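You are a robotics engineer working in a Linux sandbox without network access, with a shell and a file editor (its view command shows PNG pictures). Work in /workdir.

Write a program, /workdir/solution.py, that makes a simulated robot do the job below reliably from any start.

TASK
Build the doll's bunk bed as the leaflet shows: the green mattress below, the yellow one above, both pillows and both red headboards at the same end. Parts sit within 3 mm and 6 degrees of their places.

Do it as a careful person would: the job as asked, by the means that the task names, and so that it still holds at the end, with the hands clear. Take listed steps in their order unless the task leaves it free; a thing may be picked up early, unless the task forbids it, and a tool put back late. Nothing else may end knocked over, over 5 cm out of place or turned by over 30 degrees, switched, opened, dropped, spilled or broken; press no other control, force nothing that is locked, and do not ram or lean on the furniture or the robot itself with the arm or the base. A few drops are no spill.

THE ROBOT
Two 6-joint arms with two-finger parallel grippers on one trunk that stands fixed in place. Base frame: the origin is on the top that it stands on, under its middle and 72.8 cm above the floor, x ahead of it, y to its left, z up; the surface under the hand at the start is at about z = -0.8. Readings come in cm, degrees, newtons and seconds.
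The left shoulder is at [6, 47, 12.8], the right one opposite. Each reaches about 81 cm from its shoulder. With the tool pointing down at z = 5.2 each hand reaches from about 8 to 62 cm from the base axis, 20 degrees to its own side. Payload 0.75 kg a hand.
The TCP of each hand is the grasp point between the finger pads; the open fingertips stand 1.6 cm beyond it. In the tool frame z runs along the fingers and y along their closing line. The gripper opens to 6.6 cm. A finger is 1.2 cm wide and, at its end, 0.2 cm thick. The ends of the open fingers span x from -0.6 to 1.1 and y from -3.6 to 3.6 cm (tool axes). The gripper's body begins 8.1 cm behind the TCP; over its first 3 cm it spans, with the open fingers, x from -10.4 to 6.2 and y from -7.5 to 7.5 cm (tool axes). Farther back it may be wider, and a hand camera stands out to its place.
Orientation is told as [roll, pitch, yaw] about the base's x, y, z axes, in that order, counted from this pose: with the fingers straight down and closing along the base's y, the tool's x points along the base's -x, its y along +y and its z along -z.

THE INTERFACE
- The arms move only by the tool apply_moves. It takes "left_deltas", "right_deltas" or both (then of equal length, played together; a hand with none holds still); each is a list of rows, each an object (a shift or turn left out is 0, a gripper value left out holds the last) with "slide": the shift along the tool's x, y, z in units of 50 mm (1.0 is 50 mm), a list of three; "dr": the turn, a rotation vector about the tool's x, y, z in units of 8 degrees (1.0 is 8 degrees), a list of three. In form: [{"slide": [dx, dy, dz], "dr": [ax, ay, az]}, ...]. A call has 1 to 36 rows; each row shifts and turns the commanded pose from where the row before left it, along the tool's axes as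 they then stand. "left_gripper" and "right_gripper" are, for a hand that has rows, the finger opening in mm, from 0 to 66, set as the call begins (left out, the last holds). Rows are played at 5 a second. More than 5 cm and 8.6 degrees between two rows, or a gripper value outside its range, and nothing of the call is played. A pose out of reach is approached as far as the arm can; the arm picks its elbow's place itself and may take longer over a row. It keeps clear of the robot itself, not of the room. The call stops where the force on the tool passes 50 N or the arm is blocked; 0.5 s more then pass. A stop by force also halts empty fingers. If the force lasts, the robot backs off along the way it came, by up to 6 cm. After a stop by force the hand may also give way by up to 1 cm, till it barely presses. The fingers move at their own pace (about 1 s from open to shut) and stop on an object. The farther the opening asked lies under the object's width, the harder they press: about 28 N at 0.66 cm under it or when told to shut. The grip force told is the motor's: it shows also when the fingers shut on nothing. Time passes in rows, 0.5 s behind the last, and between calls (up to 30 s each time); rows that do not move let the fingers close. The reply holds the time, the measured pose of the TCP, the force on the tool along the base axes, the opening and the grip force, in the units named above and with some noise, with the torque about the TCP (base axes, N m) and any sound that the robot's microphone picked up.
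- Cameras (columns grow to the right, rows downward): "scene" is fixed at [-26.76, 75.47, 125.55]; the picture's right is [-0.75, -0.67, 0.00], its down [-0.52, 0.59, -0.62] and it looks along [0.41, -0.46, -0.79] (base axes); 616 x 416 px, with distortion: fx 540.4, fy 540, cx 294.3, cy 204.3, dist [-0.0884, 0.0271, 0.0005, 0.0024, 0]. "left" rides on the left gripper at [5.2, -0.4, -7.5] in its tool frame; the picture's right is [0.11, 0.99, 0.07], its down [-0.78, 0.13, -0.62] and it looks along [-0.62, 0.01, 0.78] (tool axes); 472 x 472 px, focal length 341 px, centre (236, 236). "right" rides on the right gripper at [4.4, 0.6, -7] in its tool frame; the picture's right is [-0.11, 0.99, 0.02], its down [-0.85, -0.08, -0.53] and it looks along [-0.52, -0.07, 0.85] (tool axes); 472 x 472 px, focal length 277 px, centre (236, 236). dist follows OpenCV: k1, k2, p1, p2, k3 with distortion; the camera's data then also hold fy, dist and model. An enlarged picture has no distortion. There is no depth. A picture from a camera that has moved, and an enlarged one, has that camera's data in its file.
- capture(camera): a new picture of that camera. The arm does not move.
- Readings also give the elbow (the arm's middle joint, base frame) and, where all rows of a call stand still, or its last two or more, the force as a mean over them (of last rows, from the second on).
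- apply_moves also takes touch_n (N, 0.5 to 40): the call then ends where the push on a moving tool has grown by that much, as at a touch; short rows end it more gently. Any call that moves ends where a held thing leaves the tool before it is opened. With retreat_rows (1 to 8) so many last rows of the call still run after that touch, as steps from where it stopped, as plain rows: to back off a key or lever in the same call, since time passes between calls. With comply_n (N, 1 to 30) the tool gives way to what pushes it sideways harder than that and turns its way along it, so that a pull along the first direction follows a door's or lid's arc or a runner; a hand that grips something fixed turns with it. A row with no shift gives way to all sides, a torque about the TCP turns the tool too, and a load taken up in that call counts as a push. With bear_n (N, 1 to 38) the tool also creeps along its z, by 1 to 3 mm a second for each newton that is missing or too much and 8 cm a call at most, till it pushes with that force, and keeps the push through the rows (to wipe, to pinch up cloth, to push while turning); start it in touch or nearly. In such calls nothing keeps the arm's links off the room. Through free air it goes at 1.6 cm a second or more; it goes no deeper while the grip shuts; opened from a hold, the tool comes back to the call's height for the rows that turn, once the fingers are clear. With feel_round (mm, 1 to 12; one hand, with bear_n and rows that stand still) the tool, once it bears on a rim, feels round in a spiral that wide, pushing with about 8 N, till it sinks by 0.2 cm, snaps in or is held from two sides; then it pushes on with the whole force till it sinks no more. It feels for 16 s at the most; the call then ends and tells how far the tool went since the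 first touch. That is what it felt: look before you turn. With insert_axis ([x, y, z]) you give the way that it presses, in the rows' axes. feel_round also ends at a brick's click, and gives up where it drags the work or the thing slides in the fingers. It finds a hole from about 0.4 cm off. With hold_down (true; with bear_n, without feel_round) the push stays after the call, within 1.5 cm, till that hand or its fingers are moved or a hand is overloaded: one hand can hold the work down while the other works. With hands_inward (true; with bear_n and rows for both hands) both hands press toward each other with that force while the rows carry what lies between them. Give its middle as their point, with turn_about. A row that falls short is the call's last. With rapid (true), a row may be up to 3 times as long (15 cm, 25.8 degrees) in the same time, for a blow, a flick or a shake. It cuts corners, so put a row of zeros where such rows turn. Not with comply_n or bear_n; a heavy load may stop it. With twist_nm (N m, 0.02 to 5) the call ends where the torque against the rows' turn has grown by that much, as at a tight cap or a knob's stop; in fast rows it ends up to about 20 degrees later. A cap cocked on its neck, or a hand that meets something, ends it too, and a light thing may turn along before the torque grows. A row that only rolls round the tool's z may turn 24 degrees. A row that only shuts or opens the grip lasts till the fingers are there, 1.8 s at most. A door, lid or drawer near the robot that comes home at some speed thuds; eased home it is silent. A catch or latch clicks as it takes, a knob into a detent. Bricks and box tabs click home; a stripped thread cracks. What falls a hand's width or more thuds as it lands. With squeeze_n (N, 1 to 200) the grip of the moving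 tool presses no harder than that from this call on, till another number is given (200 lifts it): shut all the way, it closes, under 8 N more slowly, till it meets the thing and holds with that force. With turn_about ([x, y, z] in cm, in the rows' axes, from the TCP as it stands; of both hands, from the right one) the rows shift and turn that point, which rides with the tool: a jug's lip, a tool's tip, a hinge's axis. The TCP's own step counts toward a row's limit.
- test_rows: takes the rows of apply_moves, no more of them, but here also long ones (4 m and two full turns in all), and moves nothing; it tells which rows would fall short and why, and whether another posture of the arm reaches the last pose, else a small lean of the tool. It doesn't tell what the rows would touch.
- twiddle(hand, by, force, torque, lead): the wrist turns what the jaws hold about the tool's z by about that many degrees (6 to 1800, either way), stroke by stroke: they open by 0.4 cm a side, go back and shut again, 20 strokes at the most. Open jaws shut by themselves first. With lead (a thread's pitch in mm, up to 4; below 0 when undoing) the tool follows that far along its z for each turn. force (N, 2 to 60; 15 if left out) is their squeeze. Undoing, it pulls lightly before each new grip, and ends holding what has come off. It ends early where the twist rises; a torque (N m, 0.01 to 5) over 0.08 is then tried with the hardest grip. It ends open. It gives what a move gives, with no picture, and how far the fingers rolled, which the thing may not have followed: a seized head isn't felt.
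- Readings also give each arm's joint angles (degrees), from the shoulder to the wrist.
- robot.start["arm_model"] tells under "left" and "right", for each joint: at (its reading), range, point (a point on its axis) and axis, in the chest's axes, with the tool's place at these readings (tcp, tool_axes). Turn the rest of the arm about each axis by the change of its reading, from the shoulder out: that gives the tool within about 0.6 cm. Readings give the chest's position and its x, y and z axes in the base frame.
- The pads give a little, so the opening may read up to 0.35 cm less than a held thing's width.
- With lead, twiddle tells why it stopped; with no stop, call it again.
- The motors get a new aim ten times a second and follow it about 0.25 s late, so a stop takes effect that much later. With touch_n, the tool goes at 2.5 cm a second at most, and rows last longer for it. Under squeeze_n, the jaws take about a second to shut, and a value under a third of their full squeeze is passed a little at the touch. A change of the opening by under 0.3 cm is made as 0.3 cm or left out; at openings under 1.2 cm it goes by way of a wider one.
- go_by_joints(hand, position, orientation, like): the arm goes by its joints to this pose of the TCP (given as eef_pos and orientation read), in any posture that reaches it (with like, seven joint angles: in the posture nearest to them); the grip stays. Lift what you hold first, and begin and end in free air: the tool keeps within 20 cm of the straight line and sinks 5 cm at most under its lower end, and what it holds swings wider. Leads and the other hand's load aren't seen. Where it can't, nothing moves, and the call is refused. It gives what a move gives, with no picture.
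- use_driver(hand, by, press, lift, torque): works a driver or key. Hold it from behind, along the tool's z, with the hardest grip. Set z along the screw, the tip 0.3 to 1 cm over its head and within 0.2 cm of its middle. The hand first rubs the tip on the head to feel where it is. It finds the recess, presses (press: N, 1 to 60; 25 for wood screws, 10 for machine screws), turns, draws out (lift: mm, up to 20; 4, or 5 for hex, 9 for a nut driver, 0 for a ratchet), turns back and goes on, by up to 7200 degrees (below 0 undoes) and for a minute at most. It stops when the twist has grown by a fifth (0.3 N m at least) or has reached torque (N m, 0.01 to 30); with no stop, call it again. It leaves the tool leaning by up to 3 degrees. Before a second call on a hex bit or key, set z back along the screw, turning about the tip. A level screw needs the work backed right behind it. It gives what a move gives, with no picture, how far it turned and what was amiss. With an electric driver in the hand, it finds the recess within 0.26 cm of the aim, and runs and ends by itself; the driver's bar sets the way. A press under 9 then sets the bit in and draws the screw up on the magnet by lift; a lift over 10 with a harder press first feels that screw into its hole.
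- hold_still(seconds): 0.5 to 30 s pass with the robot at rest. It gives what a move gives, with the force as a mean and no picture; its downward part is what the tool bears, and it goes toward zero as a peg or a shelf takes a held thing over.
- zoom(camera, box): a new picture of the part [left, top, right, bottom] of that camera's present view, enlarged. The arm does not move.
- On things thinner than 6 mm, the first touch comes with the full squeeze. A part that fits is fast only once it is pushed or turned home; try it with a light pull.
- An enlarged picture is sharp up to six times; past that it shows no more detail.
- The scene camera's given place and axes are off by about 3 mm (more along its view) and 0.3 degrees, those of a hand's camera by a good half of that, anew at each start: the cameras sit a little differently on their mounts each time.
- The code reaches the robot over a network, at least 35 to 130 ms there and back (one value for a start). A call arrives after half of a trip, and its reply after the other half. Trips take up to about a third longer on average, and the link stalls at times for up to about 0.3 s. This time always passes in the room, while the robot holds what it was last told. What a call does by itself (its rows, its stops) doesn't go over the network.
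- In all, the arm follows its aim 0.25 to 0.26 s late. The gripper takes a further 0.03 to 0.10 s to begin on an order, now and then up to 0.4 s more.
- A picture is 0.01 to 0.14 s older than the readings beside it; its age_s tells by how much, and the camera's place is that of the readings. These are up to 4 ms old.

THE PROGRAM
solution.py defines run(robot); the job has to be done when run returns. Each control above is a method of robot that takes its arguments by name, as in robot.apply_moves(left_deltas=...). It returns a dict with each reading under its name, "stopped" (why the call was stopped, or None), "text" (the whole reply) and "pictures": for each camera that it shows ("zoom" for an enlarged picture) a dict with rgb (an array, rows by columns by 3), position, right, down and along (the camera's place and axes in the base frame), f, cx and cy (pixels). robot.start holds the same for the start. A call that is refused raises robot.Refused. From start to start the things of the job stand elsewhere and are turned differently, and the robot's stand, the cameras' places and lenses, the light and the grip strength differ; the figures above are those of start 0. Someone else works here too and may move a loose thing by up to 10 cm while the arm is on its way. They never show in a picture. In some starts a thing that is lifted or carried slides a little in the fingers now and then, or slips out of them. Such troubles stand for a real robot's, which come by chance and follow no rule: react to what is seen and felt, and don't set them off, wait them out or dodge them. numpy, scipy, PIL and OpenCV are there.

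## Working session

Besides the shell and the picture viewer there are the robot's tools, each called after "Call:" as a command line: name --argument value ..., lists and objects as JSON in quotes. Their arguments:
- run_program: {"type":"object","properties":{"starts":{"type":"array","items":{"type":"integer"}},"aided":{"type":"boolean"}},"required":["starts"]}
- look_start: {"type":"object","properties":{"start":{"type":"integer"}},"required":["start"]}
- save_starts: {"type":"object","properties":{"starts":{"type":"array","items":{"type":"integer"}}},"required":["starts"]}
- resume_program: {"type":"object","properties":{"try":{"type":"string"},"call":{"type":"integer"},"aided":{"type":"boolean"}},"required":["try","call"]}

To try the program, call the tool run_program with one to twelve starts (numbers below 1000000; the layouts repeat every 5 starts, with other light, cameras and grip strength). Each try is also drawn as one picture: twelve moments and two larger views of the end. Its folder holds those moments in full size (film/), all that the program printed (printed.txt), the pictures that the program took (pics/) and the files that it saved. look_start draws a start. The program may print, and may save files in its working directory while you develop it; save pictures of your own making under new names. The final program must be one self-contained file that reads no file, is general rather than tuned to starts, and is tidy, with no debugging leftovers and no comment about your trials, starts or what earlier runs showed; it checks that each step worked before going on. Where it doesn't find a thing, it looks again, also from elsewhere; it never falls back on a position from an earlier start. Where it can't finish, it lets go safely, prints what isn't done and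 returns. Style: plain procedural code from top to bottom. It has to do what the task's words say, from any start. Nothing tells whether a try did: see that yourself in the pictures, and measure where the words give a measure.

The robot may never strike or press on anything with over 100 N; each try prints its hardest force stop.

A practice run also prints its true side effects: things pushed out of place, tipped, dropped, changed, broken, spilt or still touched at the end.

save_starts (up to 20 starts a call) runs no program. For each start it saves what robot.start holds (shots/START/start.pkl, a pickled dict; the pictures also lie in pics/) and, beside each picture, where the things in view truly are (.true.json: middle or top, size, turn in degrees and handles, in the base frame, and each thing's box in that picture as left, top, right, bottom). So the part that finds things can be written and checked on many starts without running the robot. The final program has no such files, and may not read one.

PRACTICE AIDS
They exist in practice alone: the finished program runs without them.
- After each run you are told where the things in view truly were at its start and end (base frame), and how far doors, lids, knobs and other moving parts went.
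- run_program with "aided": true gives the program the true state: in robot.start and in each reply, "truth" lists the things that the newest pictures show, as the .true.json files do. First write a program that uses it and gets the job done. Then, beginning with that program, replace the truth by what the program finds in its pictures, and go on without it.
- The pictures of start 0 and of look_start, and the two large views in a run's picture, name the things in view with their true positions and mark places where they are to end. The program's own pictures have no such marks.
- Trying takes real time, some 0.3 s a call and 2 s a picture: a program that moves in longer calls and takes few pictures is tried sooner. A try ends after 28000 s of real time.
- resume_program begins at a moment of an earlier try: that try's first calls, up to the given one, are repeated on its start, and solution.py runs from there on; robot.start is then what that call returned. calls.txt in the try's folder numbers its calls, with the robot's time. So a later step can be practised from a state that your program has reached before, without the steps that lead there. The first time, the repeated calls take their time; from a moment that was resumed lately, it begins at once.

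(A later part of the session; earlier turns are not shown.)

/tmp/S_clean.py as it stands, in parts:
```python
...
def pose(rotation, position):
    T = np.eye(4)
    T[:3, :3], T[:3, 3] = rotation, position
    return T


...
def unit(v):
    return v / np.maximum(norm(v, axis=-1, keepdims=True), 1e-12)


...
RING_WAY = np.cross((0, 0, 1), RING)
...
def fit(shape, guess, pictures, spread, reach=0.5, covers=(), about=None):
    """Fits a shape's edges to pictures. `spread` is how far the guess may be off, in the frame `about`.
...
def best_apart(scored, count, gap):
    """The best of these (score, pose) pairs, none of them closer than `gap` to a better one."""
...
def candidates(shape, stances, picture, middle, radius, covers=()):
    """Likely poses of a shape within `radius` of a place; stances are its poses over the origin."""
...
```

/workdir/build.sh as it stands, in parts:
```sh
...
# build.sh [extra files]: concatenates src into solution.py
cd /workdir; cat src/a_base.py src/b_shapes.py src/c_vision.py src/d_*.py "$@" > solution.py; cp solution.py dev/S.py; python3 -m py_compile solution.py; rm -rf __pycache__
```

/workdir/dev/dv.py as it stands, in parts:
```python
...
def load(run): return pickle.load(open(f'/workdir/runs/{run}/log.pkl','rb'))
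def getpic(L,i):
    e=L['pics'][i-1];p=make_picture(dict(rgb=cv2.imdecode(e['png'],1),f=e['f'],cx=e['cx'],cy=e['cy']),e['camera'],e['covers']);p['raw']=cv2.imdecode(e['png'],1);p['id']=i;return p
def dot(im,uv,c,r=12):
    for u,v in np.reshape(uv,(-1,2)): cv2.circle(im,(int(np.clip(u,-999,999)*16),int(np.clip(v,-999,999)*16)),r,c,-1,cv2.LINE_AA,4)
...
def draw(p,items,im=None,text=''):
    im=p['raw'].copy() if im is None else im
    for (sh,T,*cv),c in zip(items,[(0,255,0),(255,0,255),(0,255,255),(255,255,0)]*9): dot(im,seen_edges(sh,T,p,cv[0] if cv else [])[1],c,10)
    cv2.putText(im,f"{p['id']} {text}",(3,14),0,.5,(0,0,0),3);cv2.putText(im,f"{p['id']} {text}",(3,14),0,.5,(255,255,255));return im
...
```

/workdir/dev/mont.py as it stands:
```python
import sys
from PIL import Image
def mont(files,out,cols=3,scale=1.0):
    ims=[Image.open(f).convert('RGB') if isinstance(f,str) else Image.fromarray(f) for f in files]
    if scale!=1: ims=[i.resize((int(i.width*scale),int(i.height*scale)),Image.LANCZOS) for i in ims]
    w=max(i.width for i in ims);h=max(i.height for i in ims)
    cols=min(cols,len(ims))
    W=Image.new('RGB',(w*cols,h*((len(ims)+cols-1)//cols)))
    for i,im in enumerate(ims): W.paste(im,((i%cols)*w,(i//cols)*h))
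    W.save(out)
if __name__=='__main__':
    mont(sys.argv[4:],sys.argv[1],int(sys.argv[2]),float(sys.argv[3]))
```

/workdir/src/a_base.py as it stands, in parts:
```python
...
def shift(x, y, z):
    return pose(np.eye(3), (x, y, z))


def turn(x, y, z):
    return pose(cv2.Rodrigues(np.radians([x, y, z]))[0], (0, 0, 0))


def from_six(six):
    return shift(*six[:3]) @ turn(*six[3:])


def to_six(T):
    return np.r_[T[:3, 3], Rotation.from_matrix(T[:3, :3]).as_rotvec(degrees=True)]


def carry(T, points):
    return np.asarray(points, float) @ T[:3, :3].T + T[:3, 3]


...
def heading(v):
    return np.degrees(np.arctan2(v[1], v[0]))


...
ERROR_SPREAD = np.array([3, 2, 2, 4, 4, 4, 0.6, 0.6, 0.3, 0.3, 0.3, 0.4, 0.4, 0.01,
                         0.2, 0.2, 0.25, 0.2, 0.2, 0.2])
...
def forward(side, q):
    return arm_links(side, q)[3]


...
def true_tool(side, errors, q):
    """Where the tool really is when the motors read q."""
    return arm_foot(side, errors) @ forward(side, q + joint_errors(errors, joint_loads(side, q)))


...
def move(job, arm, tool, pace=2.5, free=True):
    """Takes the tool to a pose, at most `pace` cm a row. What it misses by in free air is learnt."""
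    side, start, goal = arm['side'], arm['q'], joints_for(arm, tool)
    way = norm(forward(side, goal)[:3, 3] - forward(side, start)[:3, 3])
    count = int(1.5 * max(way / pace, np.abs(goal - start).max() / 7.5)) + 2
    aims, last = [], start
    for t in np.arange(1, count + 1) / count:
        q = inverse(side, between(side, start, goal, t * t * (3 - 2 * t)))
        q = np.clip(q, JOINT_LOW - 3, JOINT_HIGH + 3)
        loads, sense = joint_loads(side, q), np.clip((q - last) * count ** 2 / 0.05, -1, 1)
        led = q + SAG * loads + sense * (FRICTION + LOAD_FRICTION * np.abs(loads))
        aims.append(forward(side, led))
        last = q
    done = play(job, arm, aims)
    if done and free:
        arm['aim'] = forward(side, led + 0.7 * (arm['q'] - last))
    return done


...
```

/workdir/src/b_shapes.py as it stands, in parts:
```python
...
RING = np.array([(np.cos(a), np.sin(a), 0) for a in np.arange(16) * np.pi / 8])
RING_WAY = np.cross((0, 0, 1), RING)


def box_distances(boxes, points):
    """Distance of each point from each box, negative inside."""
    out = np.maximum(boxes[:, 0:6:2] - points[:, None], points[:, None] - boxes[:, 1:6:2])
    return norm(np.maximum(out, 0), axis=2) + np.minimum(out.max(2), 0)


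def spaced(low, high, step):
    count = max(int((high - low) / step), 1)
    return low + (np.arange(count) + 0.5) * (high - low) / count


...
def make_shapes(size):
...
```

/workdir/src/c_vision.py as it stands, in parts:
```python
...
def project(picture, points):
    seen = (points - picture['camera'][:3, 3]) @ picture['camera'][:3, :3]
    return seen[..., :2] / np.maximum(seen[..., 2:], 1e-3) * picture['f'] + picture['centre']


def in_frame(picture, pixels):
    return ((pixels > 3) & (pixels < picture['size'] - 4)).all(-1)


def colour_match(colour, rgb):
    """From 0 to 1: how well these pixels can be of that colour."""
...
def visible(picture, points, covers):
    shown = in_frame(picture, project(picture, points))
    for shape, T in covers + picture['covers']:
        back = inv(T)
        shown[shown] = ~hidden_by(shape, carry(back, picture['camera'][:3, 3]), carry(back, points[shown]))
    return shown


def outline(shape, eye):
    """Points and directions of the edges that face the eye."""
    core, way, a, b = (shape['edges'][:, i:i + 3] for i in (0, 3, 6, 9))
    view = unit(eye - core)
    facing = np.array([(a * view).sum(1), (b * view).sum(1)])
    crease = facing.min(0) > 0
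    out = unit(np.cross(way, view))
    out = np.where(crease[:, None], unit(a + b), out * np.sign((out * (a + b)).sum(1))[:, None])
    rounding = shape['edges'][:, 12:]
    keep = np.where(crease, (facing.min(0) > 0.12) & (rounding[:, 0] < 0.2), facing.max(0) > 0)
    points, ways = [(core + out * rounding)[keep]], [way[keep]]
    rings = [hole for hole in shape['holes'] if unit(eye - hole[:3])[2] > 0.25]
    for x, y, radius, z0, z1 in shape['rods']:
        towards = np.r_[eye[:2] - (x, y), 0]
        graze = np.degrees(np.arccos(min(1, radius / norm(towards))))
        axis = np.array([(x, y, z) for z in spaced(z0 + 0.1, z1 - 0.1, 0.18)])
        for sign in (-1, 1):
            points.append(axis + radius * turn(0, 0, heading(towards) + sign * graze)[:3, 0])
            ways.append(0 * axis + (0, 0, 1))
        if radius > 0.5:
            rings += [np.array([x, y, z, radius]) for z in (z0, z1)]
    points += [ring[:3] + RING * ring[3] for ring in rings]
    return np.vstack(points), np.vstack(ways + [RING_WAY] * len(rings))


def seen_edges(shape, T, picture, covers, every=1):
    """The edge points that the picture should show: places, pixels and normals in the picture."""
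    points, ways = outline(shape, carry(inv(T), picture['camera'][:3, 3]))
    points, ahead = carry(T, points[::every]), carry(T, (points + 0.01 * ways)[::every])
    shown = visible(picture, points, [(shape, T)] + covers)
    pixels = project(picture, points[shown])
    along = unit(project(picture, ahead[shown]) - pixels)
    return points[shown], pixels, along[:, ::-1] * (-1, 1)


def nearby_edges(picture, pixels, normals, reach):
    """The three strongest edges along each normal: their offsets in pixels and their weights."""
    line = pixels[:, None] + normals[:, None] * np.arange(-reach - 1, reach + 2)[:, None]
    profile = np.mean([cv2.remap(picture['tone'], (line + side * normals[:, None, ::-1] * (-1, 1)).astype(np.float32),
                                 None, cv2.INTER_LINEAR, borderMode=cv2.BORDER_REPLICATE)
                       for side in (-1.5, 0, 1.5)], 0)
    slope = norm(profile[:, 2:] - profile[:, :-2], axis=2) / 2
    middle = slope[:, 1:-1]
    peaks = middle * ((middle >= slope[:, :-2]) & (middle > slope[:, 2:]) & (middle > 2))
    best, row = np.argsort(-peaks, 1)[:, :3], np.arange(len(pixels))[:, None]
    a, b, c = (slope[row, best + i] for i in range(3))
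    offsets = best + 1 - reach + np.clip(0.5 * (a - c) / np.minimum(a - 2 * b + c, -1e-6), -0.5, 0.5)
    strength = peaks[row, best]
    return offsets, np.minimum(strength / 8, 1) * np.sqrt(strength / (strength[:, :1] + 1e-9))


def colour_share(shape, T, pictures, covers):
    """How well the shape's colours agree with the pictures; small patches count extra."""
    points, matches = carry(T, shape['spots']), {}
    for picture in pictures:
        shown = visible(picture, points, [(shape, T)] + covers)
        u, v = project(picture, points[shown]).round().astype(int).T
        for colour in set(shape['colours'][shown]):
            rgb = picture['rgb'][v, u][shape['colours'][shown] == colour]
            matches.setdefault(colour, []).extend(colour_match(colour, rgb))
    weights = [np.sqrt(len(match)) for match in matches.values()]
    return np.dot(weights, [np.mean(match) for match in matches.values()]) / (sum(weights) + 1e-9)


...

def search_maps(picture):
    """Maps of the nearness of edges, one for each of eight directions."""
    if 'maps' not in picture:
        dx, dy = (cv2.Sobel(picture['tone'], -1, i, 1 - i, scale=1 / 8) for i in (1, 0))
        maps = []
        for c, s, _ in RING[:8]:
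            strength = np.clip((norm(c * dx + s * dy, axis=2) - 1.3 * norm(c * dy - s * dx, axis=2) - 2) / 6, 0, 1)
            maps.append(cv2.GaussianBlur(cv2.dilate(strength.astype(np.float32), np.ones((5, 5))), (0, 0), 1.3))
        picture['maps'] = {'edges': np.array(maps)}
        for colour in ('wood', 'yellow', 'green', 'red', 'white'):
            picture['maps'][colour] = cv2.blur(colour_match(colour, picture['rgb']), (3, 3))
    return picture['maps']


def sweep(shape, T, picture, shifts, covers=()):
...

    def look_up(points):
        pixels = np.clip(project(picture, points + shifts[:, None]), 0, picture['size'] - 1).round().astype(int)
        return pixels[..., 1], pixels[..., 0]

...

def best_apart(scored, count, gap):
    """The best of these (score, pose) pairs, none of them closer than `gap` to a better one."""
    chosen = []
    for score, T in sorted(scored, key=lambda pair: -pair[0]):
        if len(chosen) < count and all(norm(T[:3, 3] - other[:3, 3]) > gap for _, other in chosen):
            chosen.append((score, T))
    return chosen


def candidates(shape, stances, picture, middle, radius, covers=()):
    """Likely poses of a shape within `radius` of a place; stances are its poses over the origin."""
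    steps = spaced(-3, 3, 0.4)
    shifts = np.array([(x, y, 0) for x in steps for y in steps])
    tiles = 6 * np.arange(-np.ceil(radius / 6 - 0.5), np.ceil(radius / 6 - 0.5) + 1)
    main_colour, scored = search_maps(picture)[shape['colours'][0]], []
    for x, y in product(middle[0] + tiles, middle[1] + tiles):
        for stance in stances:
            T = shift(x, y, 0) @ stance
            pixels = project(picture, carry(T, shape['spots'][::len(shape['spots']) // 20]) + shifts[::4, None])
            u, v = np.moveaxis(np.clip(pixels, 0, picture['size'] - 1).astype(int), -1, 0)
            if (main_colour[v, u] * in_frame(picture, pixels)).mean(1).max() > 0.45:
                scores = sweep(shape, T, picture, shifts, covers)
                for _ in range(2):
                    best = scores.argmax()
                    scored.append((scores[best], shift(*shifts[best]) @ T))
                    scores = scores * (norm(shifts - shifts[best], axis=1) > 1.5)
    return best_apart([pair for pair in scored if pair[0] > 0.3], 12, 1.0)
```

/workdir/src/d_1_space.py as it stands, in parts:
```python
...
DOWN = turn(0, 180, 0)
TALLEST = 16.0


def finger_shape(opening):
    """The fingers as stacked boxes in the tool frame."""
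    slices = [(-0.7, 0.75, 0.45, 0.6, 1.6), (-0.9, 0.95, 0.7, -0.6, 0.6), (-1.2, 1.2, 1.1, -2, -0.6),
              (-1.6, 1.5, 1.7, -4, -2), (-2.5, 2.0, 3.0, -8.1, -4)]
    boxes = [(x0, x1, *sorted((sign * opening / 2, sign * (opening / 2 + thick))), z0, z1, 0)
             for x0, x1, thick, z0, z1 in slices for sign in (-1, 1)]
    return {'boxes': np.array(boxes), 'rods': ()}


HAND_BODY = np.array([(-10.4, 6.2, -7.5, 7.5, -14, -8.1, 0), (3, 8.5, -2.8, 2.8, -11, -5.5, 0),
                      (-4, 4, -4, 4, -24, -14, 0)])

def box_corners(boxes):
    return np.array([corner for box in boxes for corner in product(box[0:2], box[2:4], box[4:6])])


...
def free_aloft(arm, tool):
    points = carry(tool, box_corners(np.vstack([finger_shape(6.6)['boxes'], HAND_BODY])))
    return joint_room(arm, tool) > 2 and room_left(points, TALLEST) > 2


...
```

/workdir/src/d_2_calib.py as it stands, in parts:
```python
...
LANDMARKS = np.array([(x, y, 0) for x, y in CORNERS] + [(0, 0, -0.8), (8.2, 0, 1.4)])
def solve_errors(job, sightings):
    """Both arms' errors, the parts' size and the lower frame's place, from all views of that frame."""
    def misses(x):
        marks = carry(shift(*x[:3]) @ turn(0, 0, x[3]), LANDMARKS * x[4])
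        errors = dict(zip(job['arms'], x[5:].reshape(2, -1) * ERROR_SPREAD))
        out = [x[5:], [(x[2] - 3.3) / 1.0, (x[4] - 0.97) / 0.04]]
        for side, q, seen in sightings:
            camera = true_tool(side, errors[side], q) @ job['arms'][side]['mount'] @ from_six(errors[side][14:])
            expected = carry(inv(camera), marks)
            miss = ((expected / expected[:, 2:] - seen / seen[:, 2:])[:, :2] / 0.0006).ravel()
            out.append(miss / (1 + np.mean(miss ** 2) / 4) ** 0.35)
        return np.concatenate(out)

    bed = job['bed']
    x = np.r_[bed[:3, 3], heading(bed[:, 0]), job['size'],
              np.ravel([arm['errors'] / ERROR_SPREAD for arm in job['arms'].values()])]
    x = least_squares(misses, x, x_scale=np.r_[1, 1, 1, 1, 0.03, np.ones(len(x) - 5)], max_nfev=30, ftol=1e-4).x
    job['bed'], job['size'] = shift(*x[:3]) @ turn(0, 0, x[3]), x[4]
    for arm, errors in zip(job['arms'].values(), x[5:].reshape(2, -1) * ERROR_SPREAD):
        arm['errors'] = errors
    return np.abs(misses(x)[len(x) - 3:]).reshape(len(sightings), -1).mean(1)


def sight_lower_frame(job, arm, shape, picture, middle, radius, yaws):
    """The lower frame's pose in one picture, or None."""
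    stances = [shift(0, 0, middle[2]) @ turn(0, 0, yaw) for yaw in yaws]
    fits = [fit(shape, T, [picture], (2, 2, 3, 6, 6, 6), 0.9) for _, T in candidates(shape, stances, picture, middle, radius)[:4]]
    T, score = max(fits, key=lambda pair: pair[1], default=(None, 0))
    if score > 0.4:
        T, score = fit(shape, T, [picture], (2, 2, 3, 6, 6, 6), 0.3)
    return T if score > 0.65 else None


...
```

View /workdir/pics/m.png

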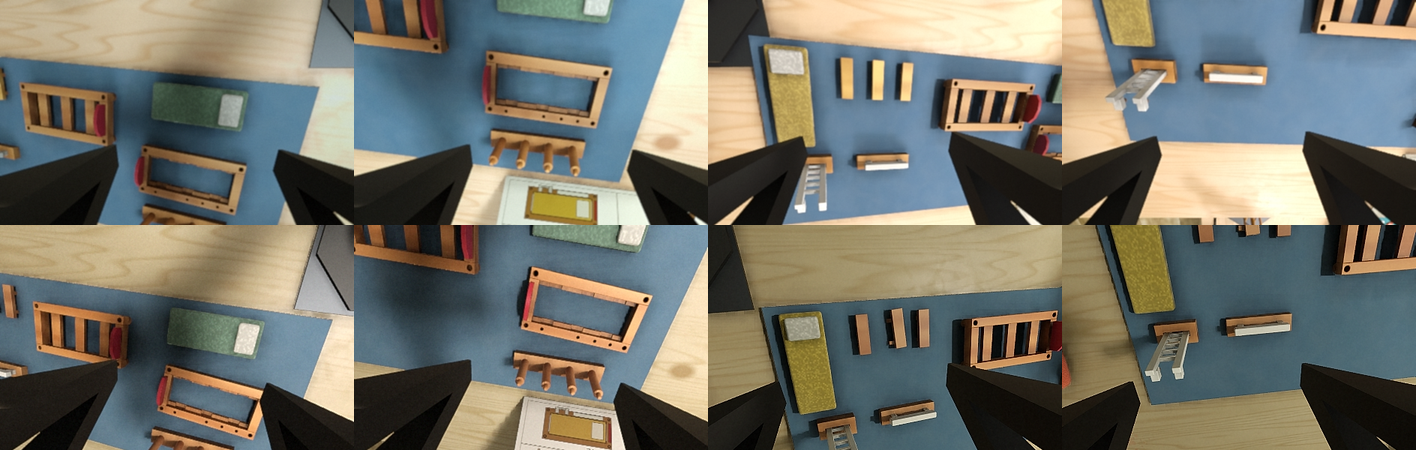

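```bash
cd /workdir/src; python3 - <<'E'
s=open('a_base.py').read()
s=s.replace("""        arm['aim'] = forward(side, led + 0.7 * (arm['q'] - last))
""","""        miss = norm(to_six(inv(forward(side, last)) @ forward(side, arm['q'])) / np.repeat((0.3, 0.9), 3))
        arm['aim'] = forward(side, led + (0.9 - 0.7 / (1 + miss ** 2)) * (arm['q'] - last))
""")
open('a_base.py','w').write(s)
s=open('d_1_space.py').read()
a=s.index("    slices = [");b=s.index("def box_corners")
s=s[:a]+'''    boxes = []
    for near, far in zip(FINGER_CUTS, FINGER_CUTS[1:]):
        back = 0.2 * near + 0.8 * far
        half, thick = min(0.6 + 0.34 * back, 2.9), min(0.2 + 0.39 * back, 2.9)
        boxes += [(-half, half, y, y + thick, TIP - far, TIP - near, 0) for y in (opening / 2, -opening / 2 - thick)]
    return {'boxes': np.array(boxes + [(-2.5, 2.5, -7.5, 7.5, -10.6, -8.1, 0)]), 'rods': ()}


def hand_boxes(opening):
    """The fingers, the camera, the bracket opposite it and the wrist."""
    return np.vstack([finger_shape(opening)['boxes'], (2.5, 6.8, -2, 2, -9, -5.7, 0),
                      (-10.5, -2.5, -3, 3, -14.5, -9, 0), (-4, 4, -4, 4, -23, -10.6, 0)])


'''+s[b:]
s=s.replace("TALLEST = 16.0\n","TALLEST = 16.0\nTIP = 1.6\nFINGER_CUTS = (0, 0.6, 1.3, 2.1, 3, 4, 4.9, 9.7)\n").replace("np.vstack([finger_shape(6.6)['boxes'], HAND_BODY])","hand_boxes(6.6)").replace("The fingers as stacked","The fingers and their rail as stacked")
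open('d_1_space.py','w').write(s)
s=open('d_2_calib.py').read()
a=s.index("    def misses(x)");b=s.index("def sight_lower")
s=s[:a]+'''    def misses(x):
        marks = carry(shift(*x[:3]) @ turn(0, 0, x[3]), LANDMARKS * x[4])
        errors, rows = dict(zip(job['arms'], x[5:].reshape(2, -1) * ERROR_SPREAD)), []
        for side, q, seen in sightings:
            camera = true_tool(side, errors[side], q) @ job['arms'][side]['mount'] @ from_six(errors[side][14:])
            expected = carry(inv(camera), marks)
            rows.append((expected / expected[:, 2:] - seen / seen[:, 2:])[:, :2].ravel() / 0.0006)
        return np.array(rows)

    def residuals(x, trust):
        return np.r_[(misses(x) * trust).ravel(), x[5:], x[2] - 3.3, (x[4] - 0.97) / 0.04]

    bed, trust = job['bed'], 1.0
    x = np.r_[bed[:3, 3], heading(bed[:, 0]), job['size'],
              np.ravel([arm['errors'] / ERROR_SPREAD for arm in job['arms'].values()])]
    for _ in range(4):
        x = least_squares(residuals, x, method='lm', ftol=1e-3, args=(trust,)).x
        spread = np.sqrt((misses(x) ** 2).mean(1))
        if spread.max() < 2:
            break
        trust = 1 / (1 + (spread[:, None] / 2) ** 2)
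    job['bed'], job['size'] = shift(*x[:3]) @ turn(0, 0, x[3]), x[4]
    for arm, errors in zip(job['arms'].values(), x[5:].reshape(2, -1) * ERROR_SPREAD):
        arm['errors'] = errors
    return spread


'''+s[b:]
open('d_2_calib.py','w').write(s)
s=open('b_shapes.py').read()
s=s.replace('''def box_distances''','''# entry: depth of the guided way into its seat; widths, grips (point, tool yaw) and bite: how it is held;
# stands, lies: (turn about x, turn about y, height over the board) as laid out, and after a fall;
# same: turns that leave it looking the same.
HALF_TURN = [(0, 0, 0), (0, 0, 180)]
MATTRESS = {'entry': 0.8, 'width': 5.7, 'bite': 0.45, 'grips': [((0.2, 0, 1.45), yaw) for yaw in (180, 0)],
            'stands': [(0, 0, 0)], 'lies': [], 'same': [(0, 0, 0)]}
KINDS = {
    'green mattress': MATTRESS,
    'yellow mattress': MATTRESS,
    'upper frame': {'entry': 1.1, 'width': 1.4, 'bite': 0.65,
                    'grips': [((0, y, -0.65), yaw) for y in (3.7, -3.7) for yaw in (180, 0)],
                    'stands': [(0, 0, 2)], 'lies': [], 'same': [(0, 0, 0)]},
    'ladder': {'entry': 1.2, 'width': 3.7, 'bite': 0.7, 'grips': [((0, 0, 1.5), yaw) for yaw in (-90, 90)],
               'stands': [(3, 0, 12.45)], 'lies': [(-90, 0, 0.3), (84, 0, 1.5)], 'same': [(0, 0, 0)]},
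    'guard rail': {'entry': 1.2, 'width': 1.0, 'bite': 0.65, 'grips': [((0, 0, 2.15), yaw) for yaw in (0, 180)],
                   'stands': [(0, 0, 1.6)], 'lies': [(90, 0, 0.5), (-90, 0, 0.5)], 'same': HALF_TURN},
    'post': {'entry': 1.1, 'width': 1.4, 'bite': 1.2, 'grips': [((0, 0, 2.3), yaw) for yaw in range(0, 360, 20)],
             'stands': [(0, 0, 5.2)], 'lies': [(0, 90, 0.7)], 'same': [(0, 0, yaw) for yaw in range(0, 360, 20)]},
    'slat': {'entry': 1.6, 'width': 1.8, 'bite': 0.3, 'grips': [((0, 0, 0.05), yaw) for yaw in (-90, 90)],
             'stands': [(0, 0, 1.1), (0, 0, 0.4)], 'lies': [(0, 90, 0.9)], 'same': HALF_TURN},
    'lower frame': {'stands': [(0, 0, 3.2)], 'lies': [], 'same': [(0, 0, 0)]}}


def box_distances''',1).replace("RING_WAY = np.cross((0, 0, 1), RING)\n\n\n","RING_WAY = np.cross((0, 0, 1), RING)\n\n")
open('b_shapes.py','w').write(s)
E
cat > d_3_find.py <<'E'
# ---------------------------------------------------------------- finding the parts


def stances(job, kind, fallen):
    """The poses over the origin in which a part may be met."""
    shape, poses = job['shapes'][kind], []
    for about_x, about_y, height in KINDS[kind]['stands'] + KINDS[kind]['lies'] * fallen:
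        stance = shift(0, 0, job['board'] + height * job['size']) @ turn(about_x, about_y, 0)
        stance = shift(*-carry(stance, shape['middle'])[:2], 0) @ stance
        reach = norm(carry(stance, shape['spots'])[:, :2], axis=1).max()
        period = 360 if len(KINDS[kind]['same']) == 1 else 180
        poses += [turn(0, 0, yaw) @ stance for yaw in (spaced(0, period, 45 / reach) if reach > 1 else [0])]
    return poses


def spot(job, kind, picture, middle, radius, fallen=False):
    """All that looks like this kind of part near a place: (score, pose) pairs, the best first."""
    shape, found = job['shapes'][kind], []
    for _, guess in candidates(shape, stances(job, kind, fallen), picture, middle, radius):
        T, score = fit(shape, guess, [picture], (1, 1, 0.1, 1, 1, 10), 0.6)
        found.append((score, T))
    return best_apart(found, 8, 1.0)


E
cd ../dev; cat > t4.py <<'E'
from dv import *
NAMES={'bed post':'post','upper bunk frame':'upper frame','bed slat':'slat','bunk ladder':'ladder','lower bunk frame':'lower frame'}
for run in('009_start1','009_start4'):
    L=load(run);job=L['job'];job['shapes']=make_shapes(job['size']);job['board']=job['bed'][2,3]-3.2*job['size']
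    for e,mid in zip([e for e in L['extra'] if e[0]=='survey'],[(20,22),(34,22),(20,-22),(34,-22)]):
        p=getpic(L,e[1]);print(run,e[1])
        for k in KINDS:
            t=time.time();F=spot(job,k,p,mid,14);tr=np.array([t_['centre'] for t_ in L['truth'] if NAMES.get(t_['name'],t_['name'])==k])
            if F: print('   ',k,'%.1fs'%(time.time()-t),' '.join('%.2f(%.1f)'%(s,norm(tr-carry(T,job['shapes'][k]['middle']),axis=1).min()) for s,T in F))
E
time python3 t4.py
```

```text
009_start1 21
    green mattress 0.9s 0.88(0.2) 0.33(1.3)
    upper frame 1.0s 0.59(0.7) 0.35(1.4) 0.27(1.8) 0.17(5.1) 0.17(4.1)
    ladder 0.7s 0.68(71.7) 0.58(61.8) 0.53(69.0) 0.28(71.7) 0.26(68.6) 0.24(69.8) 0.24(67.7) 0.21(71.1)
    guard rail 0.6s 0.53(54.1) 0.52(55.5) 0.46(56.9) 0.43(60.7) 0.41(33.6) 0.40(35.0) 0.38(60.3) 0.35(60.0)
    post 0.1s 0.68(8.5) 0.65(11.4) 0.54(21.6) 0.29(15.3) 0.27(21.3)
    slat 0.6s 0.73(39.4) 0.72(36.7) 0.71(34.0) 0.70(43.5) 0.64(41.1) 0.59(44.5) 0.50(48.2) 0.46(32.6)
    lower frame 0.9s 0.25(24.3)
009_start1 22
    upper frame 2.4s 0.58(0.8) 0.32(7.3) 0.31(2.1) 0.31(1.7) 0.28(7.5) 0.19(7.1) 0.18(5.8) 0.16(1.7)
    ladder 0.7s 0.42(51.5) 0.39(43.4) 0.36(49.8) 0.34(55.7) 0.33(53.0) 0.30(49.3) 0.23(70.5) 0.14(48.2)
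    guard rail 0.5s 0.44(33.8) 0.41(44.0) 0.37(51.2) 0.36(48.8) 0.36(39.8) 0.35(53.8) 0.31(39.3) 0.30(54.9)
    post 0.1s 0.74(0.3) 0.72(0.2) 0.69(0.2) 0.67(0.2) 0.51(15.6) 0.44(0.9) 0.41(1.4) 0.40(12.1)
    slat 0.9s 0.90(44.5) 0.86(41.8) 0.86(37.0) 0.82(46.5) 0.81(39.4) 0.77(44.6) 0.73(47.2) 0.72(38.8)
    lower frame 1.7s 0.30(24.1)
009_start1 23
    yellow mattress 0.6s 0.82(0.2) 0.53(3.6) 0.47(5.9) 0.41(1.5) 0.26(1.6) 0.20(1.2)
    ladder 0.7s 0.72(1.9) 0.65(0.7) 0.61(1.3) 0.60(2.5) 0.37(15.9) 0.31(2.5) 0.26(15.2) 0.25(1.2)
    guard rail 0.6s 0.95(14.6) 0.78(11.4) 0.66(0.4) 0.63(13.5) 0.57(13.8) 0.47(1.3) 0.47(12.2) 0.39(18.6)
    post 0.1s 0.68(30.5) 0.54(32.1) 0.50(52.7) 0.47(54.7) 0.47(49.7) 0.47(27.4) 0.43(28.5) 0.41(47.7)
    slat 0.9s 0.95(0.8) 0.93(0.8) 0.89(0.8) 0.76(15.3) 0.73(13.7) 0.64(13.4) 0.63(9.8) 0.60(9.8)
009_start1 24
    yellow mattress 0.2s 0.31(3.4) 0.23(0.4)
    ladder 0.8s 0.41(2.1) 0.34(1.6) 0.33(1.7) 0.29(0.2) 0.28(2.9) 0.27(2.3) 0.19(10.7) 0.17(27.5)
    guard rail 0.5s 0.77(0.4) 0.56(1.4) 0.48(14.9) 0.47(1.6) 0.44(14.1) 0.42(16.4) 0.39(13.6) 0.39(12.8)
    post 0.1s 0.59(25.5) 0.55(27.3) 0.44(40.8) 0.29(48.4) 0.26(47.3) 0.24(45.7) 0.00(22.6) 0.00(23.0)
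    slat 0.4s 0.59(14.8) 0.52(13.0) 0.51(10.2) 0.51(13.4) 0.51(10.3) 0.48(13.5) 0.46(8.8) 0.45(12.3)
009_start4 21
    green mattress 1.0s 0.87(0.3) 0.38(1.1) 0.32(2.7)
    upper frame 2.5s 0.59(0.7) 0.42(2.1) 0.39(5.1) 0.38(1.3) 0.33(2.5) 0.32(6.9) 0.26(6.9) 0.13(4.1)
    ladder 0.5s 0.67(67.4) 0.58(60.9) 0.51(69.2) 0.50(70.8) 0.45(68.6) 0.33(67.6) 0.32(67.0) 0.30(70.5)
    guard rail 0.4s 0.59(56.6) 0.57(58.1) 0.55(54.1) 0.53(55.9) 0.53(59.4) 0.47(55.9) 0.34(56.9) 0.30(56.8)
    post 0.1s 0.72(23.0) 0.67(21.9) 0.47(12.0) 0.44(17.5) 0.43(12.8) 0.34(24.4) 0.34(16.8) 0.33(24.4)
    slat 1.1s 0.84(38.9) 0.83(46.6) 0.81(35.4) 0.80(45.1) 0.79(42.2) 0.79(41.1) 0.77(37.1) 0.70(47.4)
    lower frame 2.3s 0.38(25.4) 0.31(27.2) 0.25(4.9)
009_start4 22
    upper frame 2.8s 0.74(0.7) 0.43(1.7) 0.41(2.5) 0.29(7.3) 0.29(7.2) 0.23(7.8) 0.22(7.5) 0.19(7.6)
    ladder 0.5s 0.45(50.5) 0.42(50.2) 0.34(64.3) 0.32(63.1) 0.32(55.3) 0.31(63.3) 0.30(52.3) 0.28(64.2)
    guard rail 0.3s 0.57(43.0) 0.57(52.9) 0.56(51.2) 0.49(49.5) 0.41(47.3) 0.32(50.2) 0.30(45.4) 0.29(40.6)
    post 0.1s 0.75(0.4) 0.70(0.5) 0.69(12.6) 0.65(0.5) 0.63(0.5) 0.60(12.7) 0.59(16.1) 0.59(12.4)
    slat 1.1s 0.87(35.5) 0.87(38.4) 0.83(48.4) 0.78(20.5) 0.67(37.2) 0.65(39.0) 0.63(48.1) 0.61(46.2)
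    lower frame 2.2s 0.39(25.6) 0.19(34.7) 0.19(36.5)
009_start4 23
    yellow mattress 1.1s 0.75(0.8) 0.46(0.7) 0.28(1.8) 0.25(2.7) 0.19(6.7) 0.19(8.7) 0.19(7.1) 0.18(4.3)
    upper frame 4.4s 0.23(59.7) 0.14(59.8)
    ladder 0.5s 0.44(0.8) 0.30(15.6) 0.19(17.3)
    guard rail 0.3s 0.44(19.6) 0.42(19.0) 0.41(18.1) 0.40(17.9) 0.23(0.4)
    post 0.2s 0.59(29.7) 0.49(50.8) 0.49(51.8) 0.47(55.9) 0.45(49.9) 0.37(60.3) 0.35(56.2) 0.33(53.7)
    slat 1.3s 0.96(0.8) 0.75(13.7) 0.73(1.0) 0.71(10.6) 0.71(1.0) 0.64(8.4) 0.63(13.3) 0.61(14.3)
009_start4 24
    yellow mattress 0.9s 0.63(5.6) 0.50(2.7) 0.48(0.5) 0.45(2.6) 0.38(5.1) 0.35(3.5) 0.30(1.7) 0.26(8.2)
    upper frame 3.2s 0.20(59.9)
    ladder 0.4s 0.65(0.2) 0.50(3.1) 0.43(3.8) 0.39(1.2) 0.36(3.3) 0.35(2.9) 0.34(1.5) 0.32(6.1)
    guard rail 0.3s 0.67(0.8) 0.60(14.8) 0.58(12.4) 0.44(11.0) 0.43(15.0) 0.43(11.6) 0.42(16.8) 0.35(12.9)
    post 0.1s 0.51(40.7) 0.46(45.7) 0.34(49.1) 0.29(50.0) 0.22(51.1) 0.12(55.7) 0.07(45.1) 0.04(57.1)
    slat 0.9s 0.75(15.1) 0.56(26.9) 0.56(9.0) 0.56(10.6) 0.53(14.8) 0.51(14.3) 0.51(16.6) 0.50(25.6)
    lower frame 2.8s 0.29(35.1)
real	0m57.516s
user	0m57.412s
sys	0m0.252s
```

```bash
cd /workdir/src; python3 - <<'E'
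s=open('c_vision.py').read()
a=s.index("def outline(");b=s.index("def nearby_edges")
s=s[:a]+'''def outline(shape, eye):
    """The edges that face the eye, a row for each point: place, direction, and 1 if on the silhouette."""
    core, way, a, b = (shape['edges'][:, i:i + 3] for i in (0, 3, 6, 9))
    view, rounding = unit(eye - core), shape['edges'][:, 12:]
    facing = np.array([(a * view).sum(1), (b * view).sum(1)])
    crease = facing.min(0) > 0
    way = way * np.sign((np.cross(way, view) * (a + b)).sum(1))[:, None]
    out = unit(np.where(crease[:, None], a + b, np.cross(way, view)))
    keep = np.where(crease, (facing.min(0) > 0.12) & (rounding[:, 0] < 0.2), facing.max(0) > 0)
    rows = [np.c_[core + out * rounding, way, ~crease][keep]]
    rings = [hole for hole in shape['holes'] if unit(eye - hole[:3])[2] > 0.25]
    for x, y, radius, z0, z1 in shape['rods']:
        towards = eye[:2] - (x, y)
        graze = np.degrees(np.arccos(min(1, radius / norm(towards))))
        for sign in (-1, 1):
            flank = (x, y) + radius * turn(0, 0, heading(towards) + sign * graze)[:2, 0]
            rows.append([(*flank, z, 0, 0, sign, 1) for z in spaced(z0 + 0.1, z1 - 0.1, 0.18)])
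        if radius > 0.5:
            rings += [np.array([x, y, z, radius]) for z in (z0, z1)]
    return np.vstack(rows + [np.c_[ring[:3] + RING * ring[3], RING_WAY, np.zeros(len(RING))] for ring in rings])


def seen_edges(shape, T, picture, covers, every=1):
    """The edge points that the picture should show: places, pixels, outward normals, silhouette flags."""
    rows = outline(shape, carry(inv(T), picture['camera'][:3, 3]))[::every]
    rows = rows[visible(picture, carry(T, rows[:, :3]), [(shape, T)] + covers)]
    points = carry(T, rows[:, :3])
    pixels = project(picture, points)
    along = unit(project(picture, carry(T, rows[:, :3] + 0.01 * rows[:, 3:6])) - pixels)
    return points, pixels, along[:, ::-1] * (-1, 1), rows[:, 6] > 0


def rarity(normals):
    """Weights that make the short sides of an outline count nearly as much as the long ones."""
    direction = np.round(heading(normals.T) / 22.5).astype(int) % 16
    count = np.bincount(direction, minlength=16)
    return 1 / np.sqrt(count + np.roll(count, 1) + np.roll(count, -1) + 4)[direction]


'''+s[b:]
s=s.replace("for side in (-1.5, 0, 1.5)], 0)","for side in (-2.7, -0.9, 0.9, 2.7)], 0)")
s=s.replace("""    strength = peaks[row, best]
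    return offsets, np.minimum(strength / 8, 1) * np.sqrt(strength / (strength[:, :1] + 1e-9))
""","""    return offsets, peaks[row, best]
""").replace("their offsets in pixels and their weights","their offsets in pixels and their strengths")
a=s.index("def colour_share(");b=s.index("def search_maps")
s=s[:a]+'''def agreement(shape, T, pictures, covers):
    """From 0 to 1: how well the pictures show the shape's edges and colours at this pose."""
    hits, weights, matches = [0], [1.0], {}
    for picture in pictures:
        points, pixels, normals, rim = seen_edges(shape, T, picture, covers)
        if len(points) <= 5:
            continue
        slack = max(1.0, 0.035 * pixels_per_cm(picture, points))
        offsets, strengths = nearby_edges(picture, pixels, normals, int(2 * slack) + 2)
        clear = np.clip((strengths - 1.5) / np.where(rim, 4, 1.5)[:, None], 0, 1)
        clear *= np.minimum(2.5 * strengths / (strengths[:, :1] + 1e-9), 1)
        hits.extend((clear * (np.abs(offsets) < slack)).max(1))
        weights.extend(rarity(normals) * np.where(rim, 1, 0.4))
        spots = carry(T, shape['spots'])
        shown = visible(picture, spots, [(shape, T)] + covers)
        u, v = project(picture, spots[shown]).round().astype(int).T
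        for colour in set(shape['colours'][shown]):
            rgb = picture['rgb'][v, u][shape['colours'][shown] == colour]
            matches.setdefault(colour, []).extend(colour_match(colour, rgb))
    shares = [np.sqrt(len(match)) for match in matches.values()]
    tint = np.dot(shares, [np.mean(match) for match in matches.values()]) / (sum(shares) + 1e-9)
    return np.average(hits, weights=weights) * min(tint / 0.85, 1)


def fit(shape, guess, pictures, spread, reach=0.5, covers=(), about=None):
    """Fits a shape's edges to pictures, from up to `reach` off. `spread` tells how far the guess may be wrong
    along and round the axes of `about`. Gives the pose and its agreement with the pictures."""
    about = shift(*carry(guess, shape['middle'])) if about is None else about
    six, stiffness, covers, T = np.zeros(6), 1 / np.square(spread), list(covers), guess
    for reach in [r for r in (reach, 0.6 * reach, 0.35 * reach) if r > 0.1] + [0.1, 0.08]:
        sightings = []
        for picture in pictures:
            points, pixels, normals, rim = seen_edges(shape, T, picture, covers)
            if len(points) > 5:
                span = max(4, int(reach * pixels_per_cm(picture, points)))
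                offsets, strengths = nearby_edges(picture, pixels, normals, span)
                weights = np.minimum(strengths / 8, 1) * np.sqrt(strengths / (strengths[:, :1] + 1e-9))
                sightings.append((picture, carry(inv(T), points), pixels, normals, span, offsets,
                                  weights * np.where(rim, 1, 0.4)[:, None]))
        for width in (0.6, 0.45, 0.3, 0.2):
            hessian, pull = np.diag(stiffness), -stiffness * six
            for picture, own, pixels, normals, span, offsets, weights in sightings:
                points, sigma = carry(T, own), max(0.8, span * width)
                misses = offsets - ((project(picture, points) - pixels) * normals).sum(1)[:, None]
                likely = weights * np.exp(-0.5 * (misses / sigma) ** 2)
                seen = carry(inv(picture['camera']), points)
                slope = np.c_[normals, -(normals * seen[:, :2]).sum(1) / seen[:, 2]] * picture['f'] / seen[:, 2:]
                slope = slope @ picture['camera'][:3, :3].T @ about[:3, :3]
                J = np.c_[slope, np.radians(np.cross(carry(inv(about), points) - six[:3], slope))]
                weighted = J.T * (0.3 * likely.max(1) / sigma ** 2)
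                hessian = hessian + weighted @ J
                pull = pull + weighted @ misses[np.arange(len(own)), likely.argmax(1)]
            six = six + np.linalg.solve(hessian, pull)
            T = about @ from_six(six) @ inv(about) @ guess
    return T, agreement(shape, T, pictures, covers)


'''+s[b:]
s=s.replace('''def in_frame''','''def pixels_per_cm(picture, points):
    return picture['f'] / np.median(norm(points - picture['camera'][:3, 3], axis=1))


def in_frame''')
a=s.index("    def look_up(");b=s.index("def best_apart")
s=s[:a]+'''    def look_up(points, aside=0):
        pixels = project(picture, points + shifts[:, None]) + aside
        pixels = np.clip(pixels, 0, picture['size'] - 1).round().astype(int)
        return pixels[..., 1], pixels[..., 0]

    points, _, normals, rim = seen_edges(shape, T, picture, covers, 1 + len(shape['edges']) // 250)
    points, normals = points[rim], normals[rim]
    every = 1 + len(shape['spots']) // 150
    spots, colours = carry(T, shape['spots'][::every]), shape['colours'][::every]
    shown = visible(picture, spots, [(shape, T)] + covers)
    if len(points) < 20 or shown.sum() < 8:
        return np.zeros(len(shifts))
    direction = np.round(heading(normals.T) / 22.5).astype(int) % 8
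    aside, main = 0.25 * pixels_per_cm(picture, points) * normals, maps[shape['colours'][0]]
    contrast = main[look_up(points, -aside)] - main[look_up(points, aside)]
    edges = np.average(0.6 * maps['edges'][(direction, *look_up(points))] + 0.4 * contrast, 1, rarity(normals))
    patches = [maps[colour][look_up(spots[shown & (colours == colour)])] for colour in set(colours[shown])]
    return edges * np.average([patch.mean(1) for patch in patches], 0, [np.sqrt(patch.shape[1]) for patch in patches])


'''+s[b:]
s=s.replace("pair[0] > 0.3]","pair[0] > 0.22]")
open('c_vision.py','w').write(s)
E
cd ../dev; cat >> dv.py <<'E'
NAMES={'bed post':'post','upper bunk frame':'upper frame','bed slat':'slat','bunk ladder':'ladder','lower bunk frame':'lower frame'}
def truths(L,k):
    job=L['job'];t=[t for t in L['truth'] if t['name']=='lower bunk frame'][0]
    G=job['bed']@inv(shift(*t['centre'][:2],t['foot_top_z'][0]+3.2*job['size'])@turn(0,0,t['yaw']+180))
    return carry(G,[t_['centre'] for t_ in L['truth'] if NAMES.get(t_['name'],t_['name'])==k])
E
cat > t4.py <<'E'
from dv import *
ims=[]
for run in('009_start1','009_start4'):
    L=load(run);job=L['job'];job['shapes']=make_shapes(job['size']);job['board']=job['bed'][2,3]-3.2*job['size']
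    for e,mid in zip([e for e in L['extra'] if e[0]=='survey'],[(20,22),(34,22),(20,-22),(34,-22)]):
        p=getpic(L,e[1]);print(run,e[1]);p['covers']=[(finger_shape(6.6),T) for _,T in p['covers']];it=[]
        for k in KINDS:
            t=time.time();F=spot(job,k,p,mid,14);tr=truths(L,k);it+=[(job['shapes'][k],T) for s,T in F if s>.5]
            if F and F[0][0]>.3: print('   ',k,'%.1fs'%(time.time()-t),' '.join('%.2f(%.1f)'%(s,norm(tr-carry(T,job['shapes'][k]['middle']),axis=1).min()) for s,T in F if s>.3))
        m=search_maps(p);ims+=[draw(p,it)[:230],(np.dstack([m['wood'],m['yellow'],m['white']])*255).astype(np.uint8)[:230]]
mont(ims,'../pics/m.png',4,.8)
E
time python3 t4.py
```

```text
009_start1 21
    green mattress 1.5s 0.96(0.2) 0.39(3.6) 0.38(1.3)
    upper frame 1.4s 0.70(0.7) 0.38(1.6)
    ladder 1.0s 0.55(61.7) 0.50(68.5) 0.44(68.9) 0.36(48.2)
    guard rail 0.8s 0.52(55.1) 0.48(54.1) 0.41(56.2) 0.41(52.5) 0.38(60.3) 0.33(59.7)
    post 0.1s 0.69(8.7) 0.65(11.2) 0.56(21.8) 0.40(24.8) 0.31(24.8)
    slat 0.9s 0.70(45.4) 0.62(43.4) 0.50(33.6) 0.40(40.7) 0.34(47.8) 0.34(36.4) 0.32(32.8)
009_start1 22
    upper frame 3.4s 0.62(0.7) 0.36(2.3) 0.36(1.5) 0.31(7.4)
    ladder 1.0s 0.42(43.3) 0.41(65.1) 0.40(54.9) 0.39(51.2) 0.34(52.6)
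    guard rail 0.7s 0.45(33.5) 0.45(53.1) 0.43(43.7) 0.37(55.6) 0.35(39.1) 0.34(54.1) 0.34(50.9) 0.33(43.6)
    post 0.2s 0.72(0.2) 0.71(0.2) 0.70(0.3) 0.70(0.2) 0.48(15.7) 0.36(1.2) 0.33(2.0)
    slat 1.6s 0.74(44.3) 0.73(39.1) 0.70(33.8) 0.67(45.0) 0.65(47.3) 0.64(36.3) 0.63(42.0) 0.46(50.5)
009_start1 23
    yellow mattress 1.0s 0.92(0.3) 0.55(3.1) 0.49(5.4) 0.43(2.0) 0.39(1.4)
    ladder 1.0s 0.69(2.8) 0.61(0.8) 0.61(1.5) 0.39(2.9) 0.36(3.7) 0.32(16.3)
    guard rail 0.8s 0.80(14.8) 0.71(11.5) 0.63(0.4) 0.57(13.7) 0.54(13.1) 0.49(13.8) 0.47(1.2) 0.47(10.9)
    post 0.2s 0.69(31.2) 0.52(32.3) 0.48(49.9) 0.44(55.2) 0.40(53.2) 0.36(50.3) 0.35(28.7) 0.34(46.7)
    slat 1.4s 0.91(0.1) 0.86(0.1) 0.85(0.2) 0.69(13.1) 0.59(8.4) 0.58(14.2) 0.57(13.4) 0.47(8.9)
009_start1 24
    ladder 1.0s 0.67(0.2) 0.40(2.7) 0.38(29.1)
    guard rail 0.6s 0.56(0.3) 0.53(1.6) 0.43(15.7) 0.42(1.4) 0.35(12.8) 0.35(14.2) 0.33(15.5) 0.32(12.5)
    post 0.1s 0.58(27.5) 0.48(26.2) 0.39(41.1) 0.30(46.0)
    slat 0.6s 0.62(12.6) 0.58(12.7) 0.49(14.5) 0.47(9.7) 0.45(9.9) 0.42(12.1) 0.39(13.1) 0.31(8.3)
009_start4 21
    green mattress 1.5s 0.95(0.1) 0.40(1.5) 0.36(3.4)
    upper frame 3.8s 0.66(0.7) 0.48(4.8) 0.43(3.4) 0.36(1.8) 0.35(6.7)
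    ladder 0.7s 0.67(67.4) 0.56(65.3) 0.46(60.5) 0.45(61.2) 0.40(60.9) 0.30(66.2)
    guard rail 0.6s 0.46(55.2) 0.45(56.6) 0.44(50.6) 0.43(59.1) 0.42(54.0) 0.36(59.1) 0.33(58.1)
    post 0.2s 0.65(22.5) 0.63(23.6) 0.51(13.4) 0.43(17.6) 0.41(13.3) 0.37(24.7) 0.37(18.0) 0.36(24.7)
    slat 1.7s 0.68(20.4) 0.66(49.4) 0.59(35.0) 0.58(20.2) 0.55(44.9) 0.55(45.6) 0.53(40.7) 0.52(46.4)
009_start4 22
    upper frame 3.7s 0.80(0.7) 0.51(1.6) 0.49(1.5) 0.33(3.4)
    ladder 0.6s 0.64(50.0) 0.42(49.6) 0.39(54.3) 0.38(51.9) 0.32(65.4)
    guard rail 0.4s 0.50(48.2) 0.45(52.1) 0.43(42.5) 0.43(46.5) 0.39(50.1) 0.31(45.0)
    post 0.2s 0.71(0.2) 0.70(0.2) 0.70(0.1) 0.66(0.2) 0.56(12.8) 0.55(12.6) 0.55(16.6) 0.53(12.9)
    slat 1.6s 0.69(48.4) 0.67(37.7) 0.62(49.6) 0.61(20.5) 0.61(35.3) 0.61(49.4) 0.61(36.3) 0.59(49.6)
    lower frame 3.2s 0.41(25.3)
009_start4 23
    yellow mattress 1.5s 0.85(0.2) 0.45(3.3) 0.45(1.7) 0.34(6.0)
    ladder 0.6s 0.37(1.8)
    guard rail 0.4s 0.40(19.0) 0.40(20.6)
    post 0.2s 0.56(30.1) 0.46(52.2) 0.43(50.3) 0.39(50.9) 0.36(60.8) 0.33(55.8) 0.32(56.2)
    slat 1.7s 0.89(0.1) 0.73(0.2) 0.73(0.8) 0.66(12.8) 0.65(8.3) 0.61(13.8) 0.54(12.8) 0.52(10.1)
009_start4 24
    yellow mattress 1.0s 0.90(0.3) 0.58(5.7) 0.47(1.7) 0.32(3.7)
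    ladder 0.4s 0.59(0.9) 0.45(1.2) 0.43(4.4) 0.39(1.2) 0.39(1.9) 0.35(2.8)
    guard rail 0.4s 0.73(0.3) 0.54(12.3) 0.44(15.0) 0.44(11.2) 0.41(13.6) 0.40(1.5)
    post 0.1s 0.40(41.0) 0.38(46.1) 0.35(50.4)
    slat 1.1s 0.58(14.4) 0.53(12.7) 0.48(12.6) 0.45(9.9) 0.44(27.7) 0.40(13.5) 0.38(26.2) 0.38(24.6)
    lower frame 3.3s 0.31(35.2)
real	1m18.278s
user	1m17.965s
sys	0m0.242s
```

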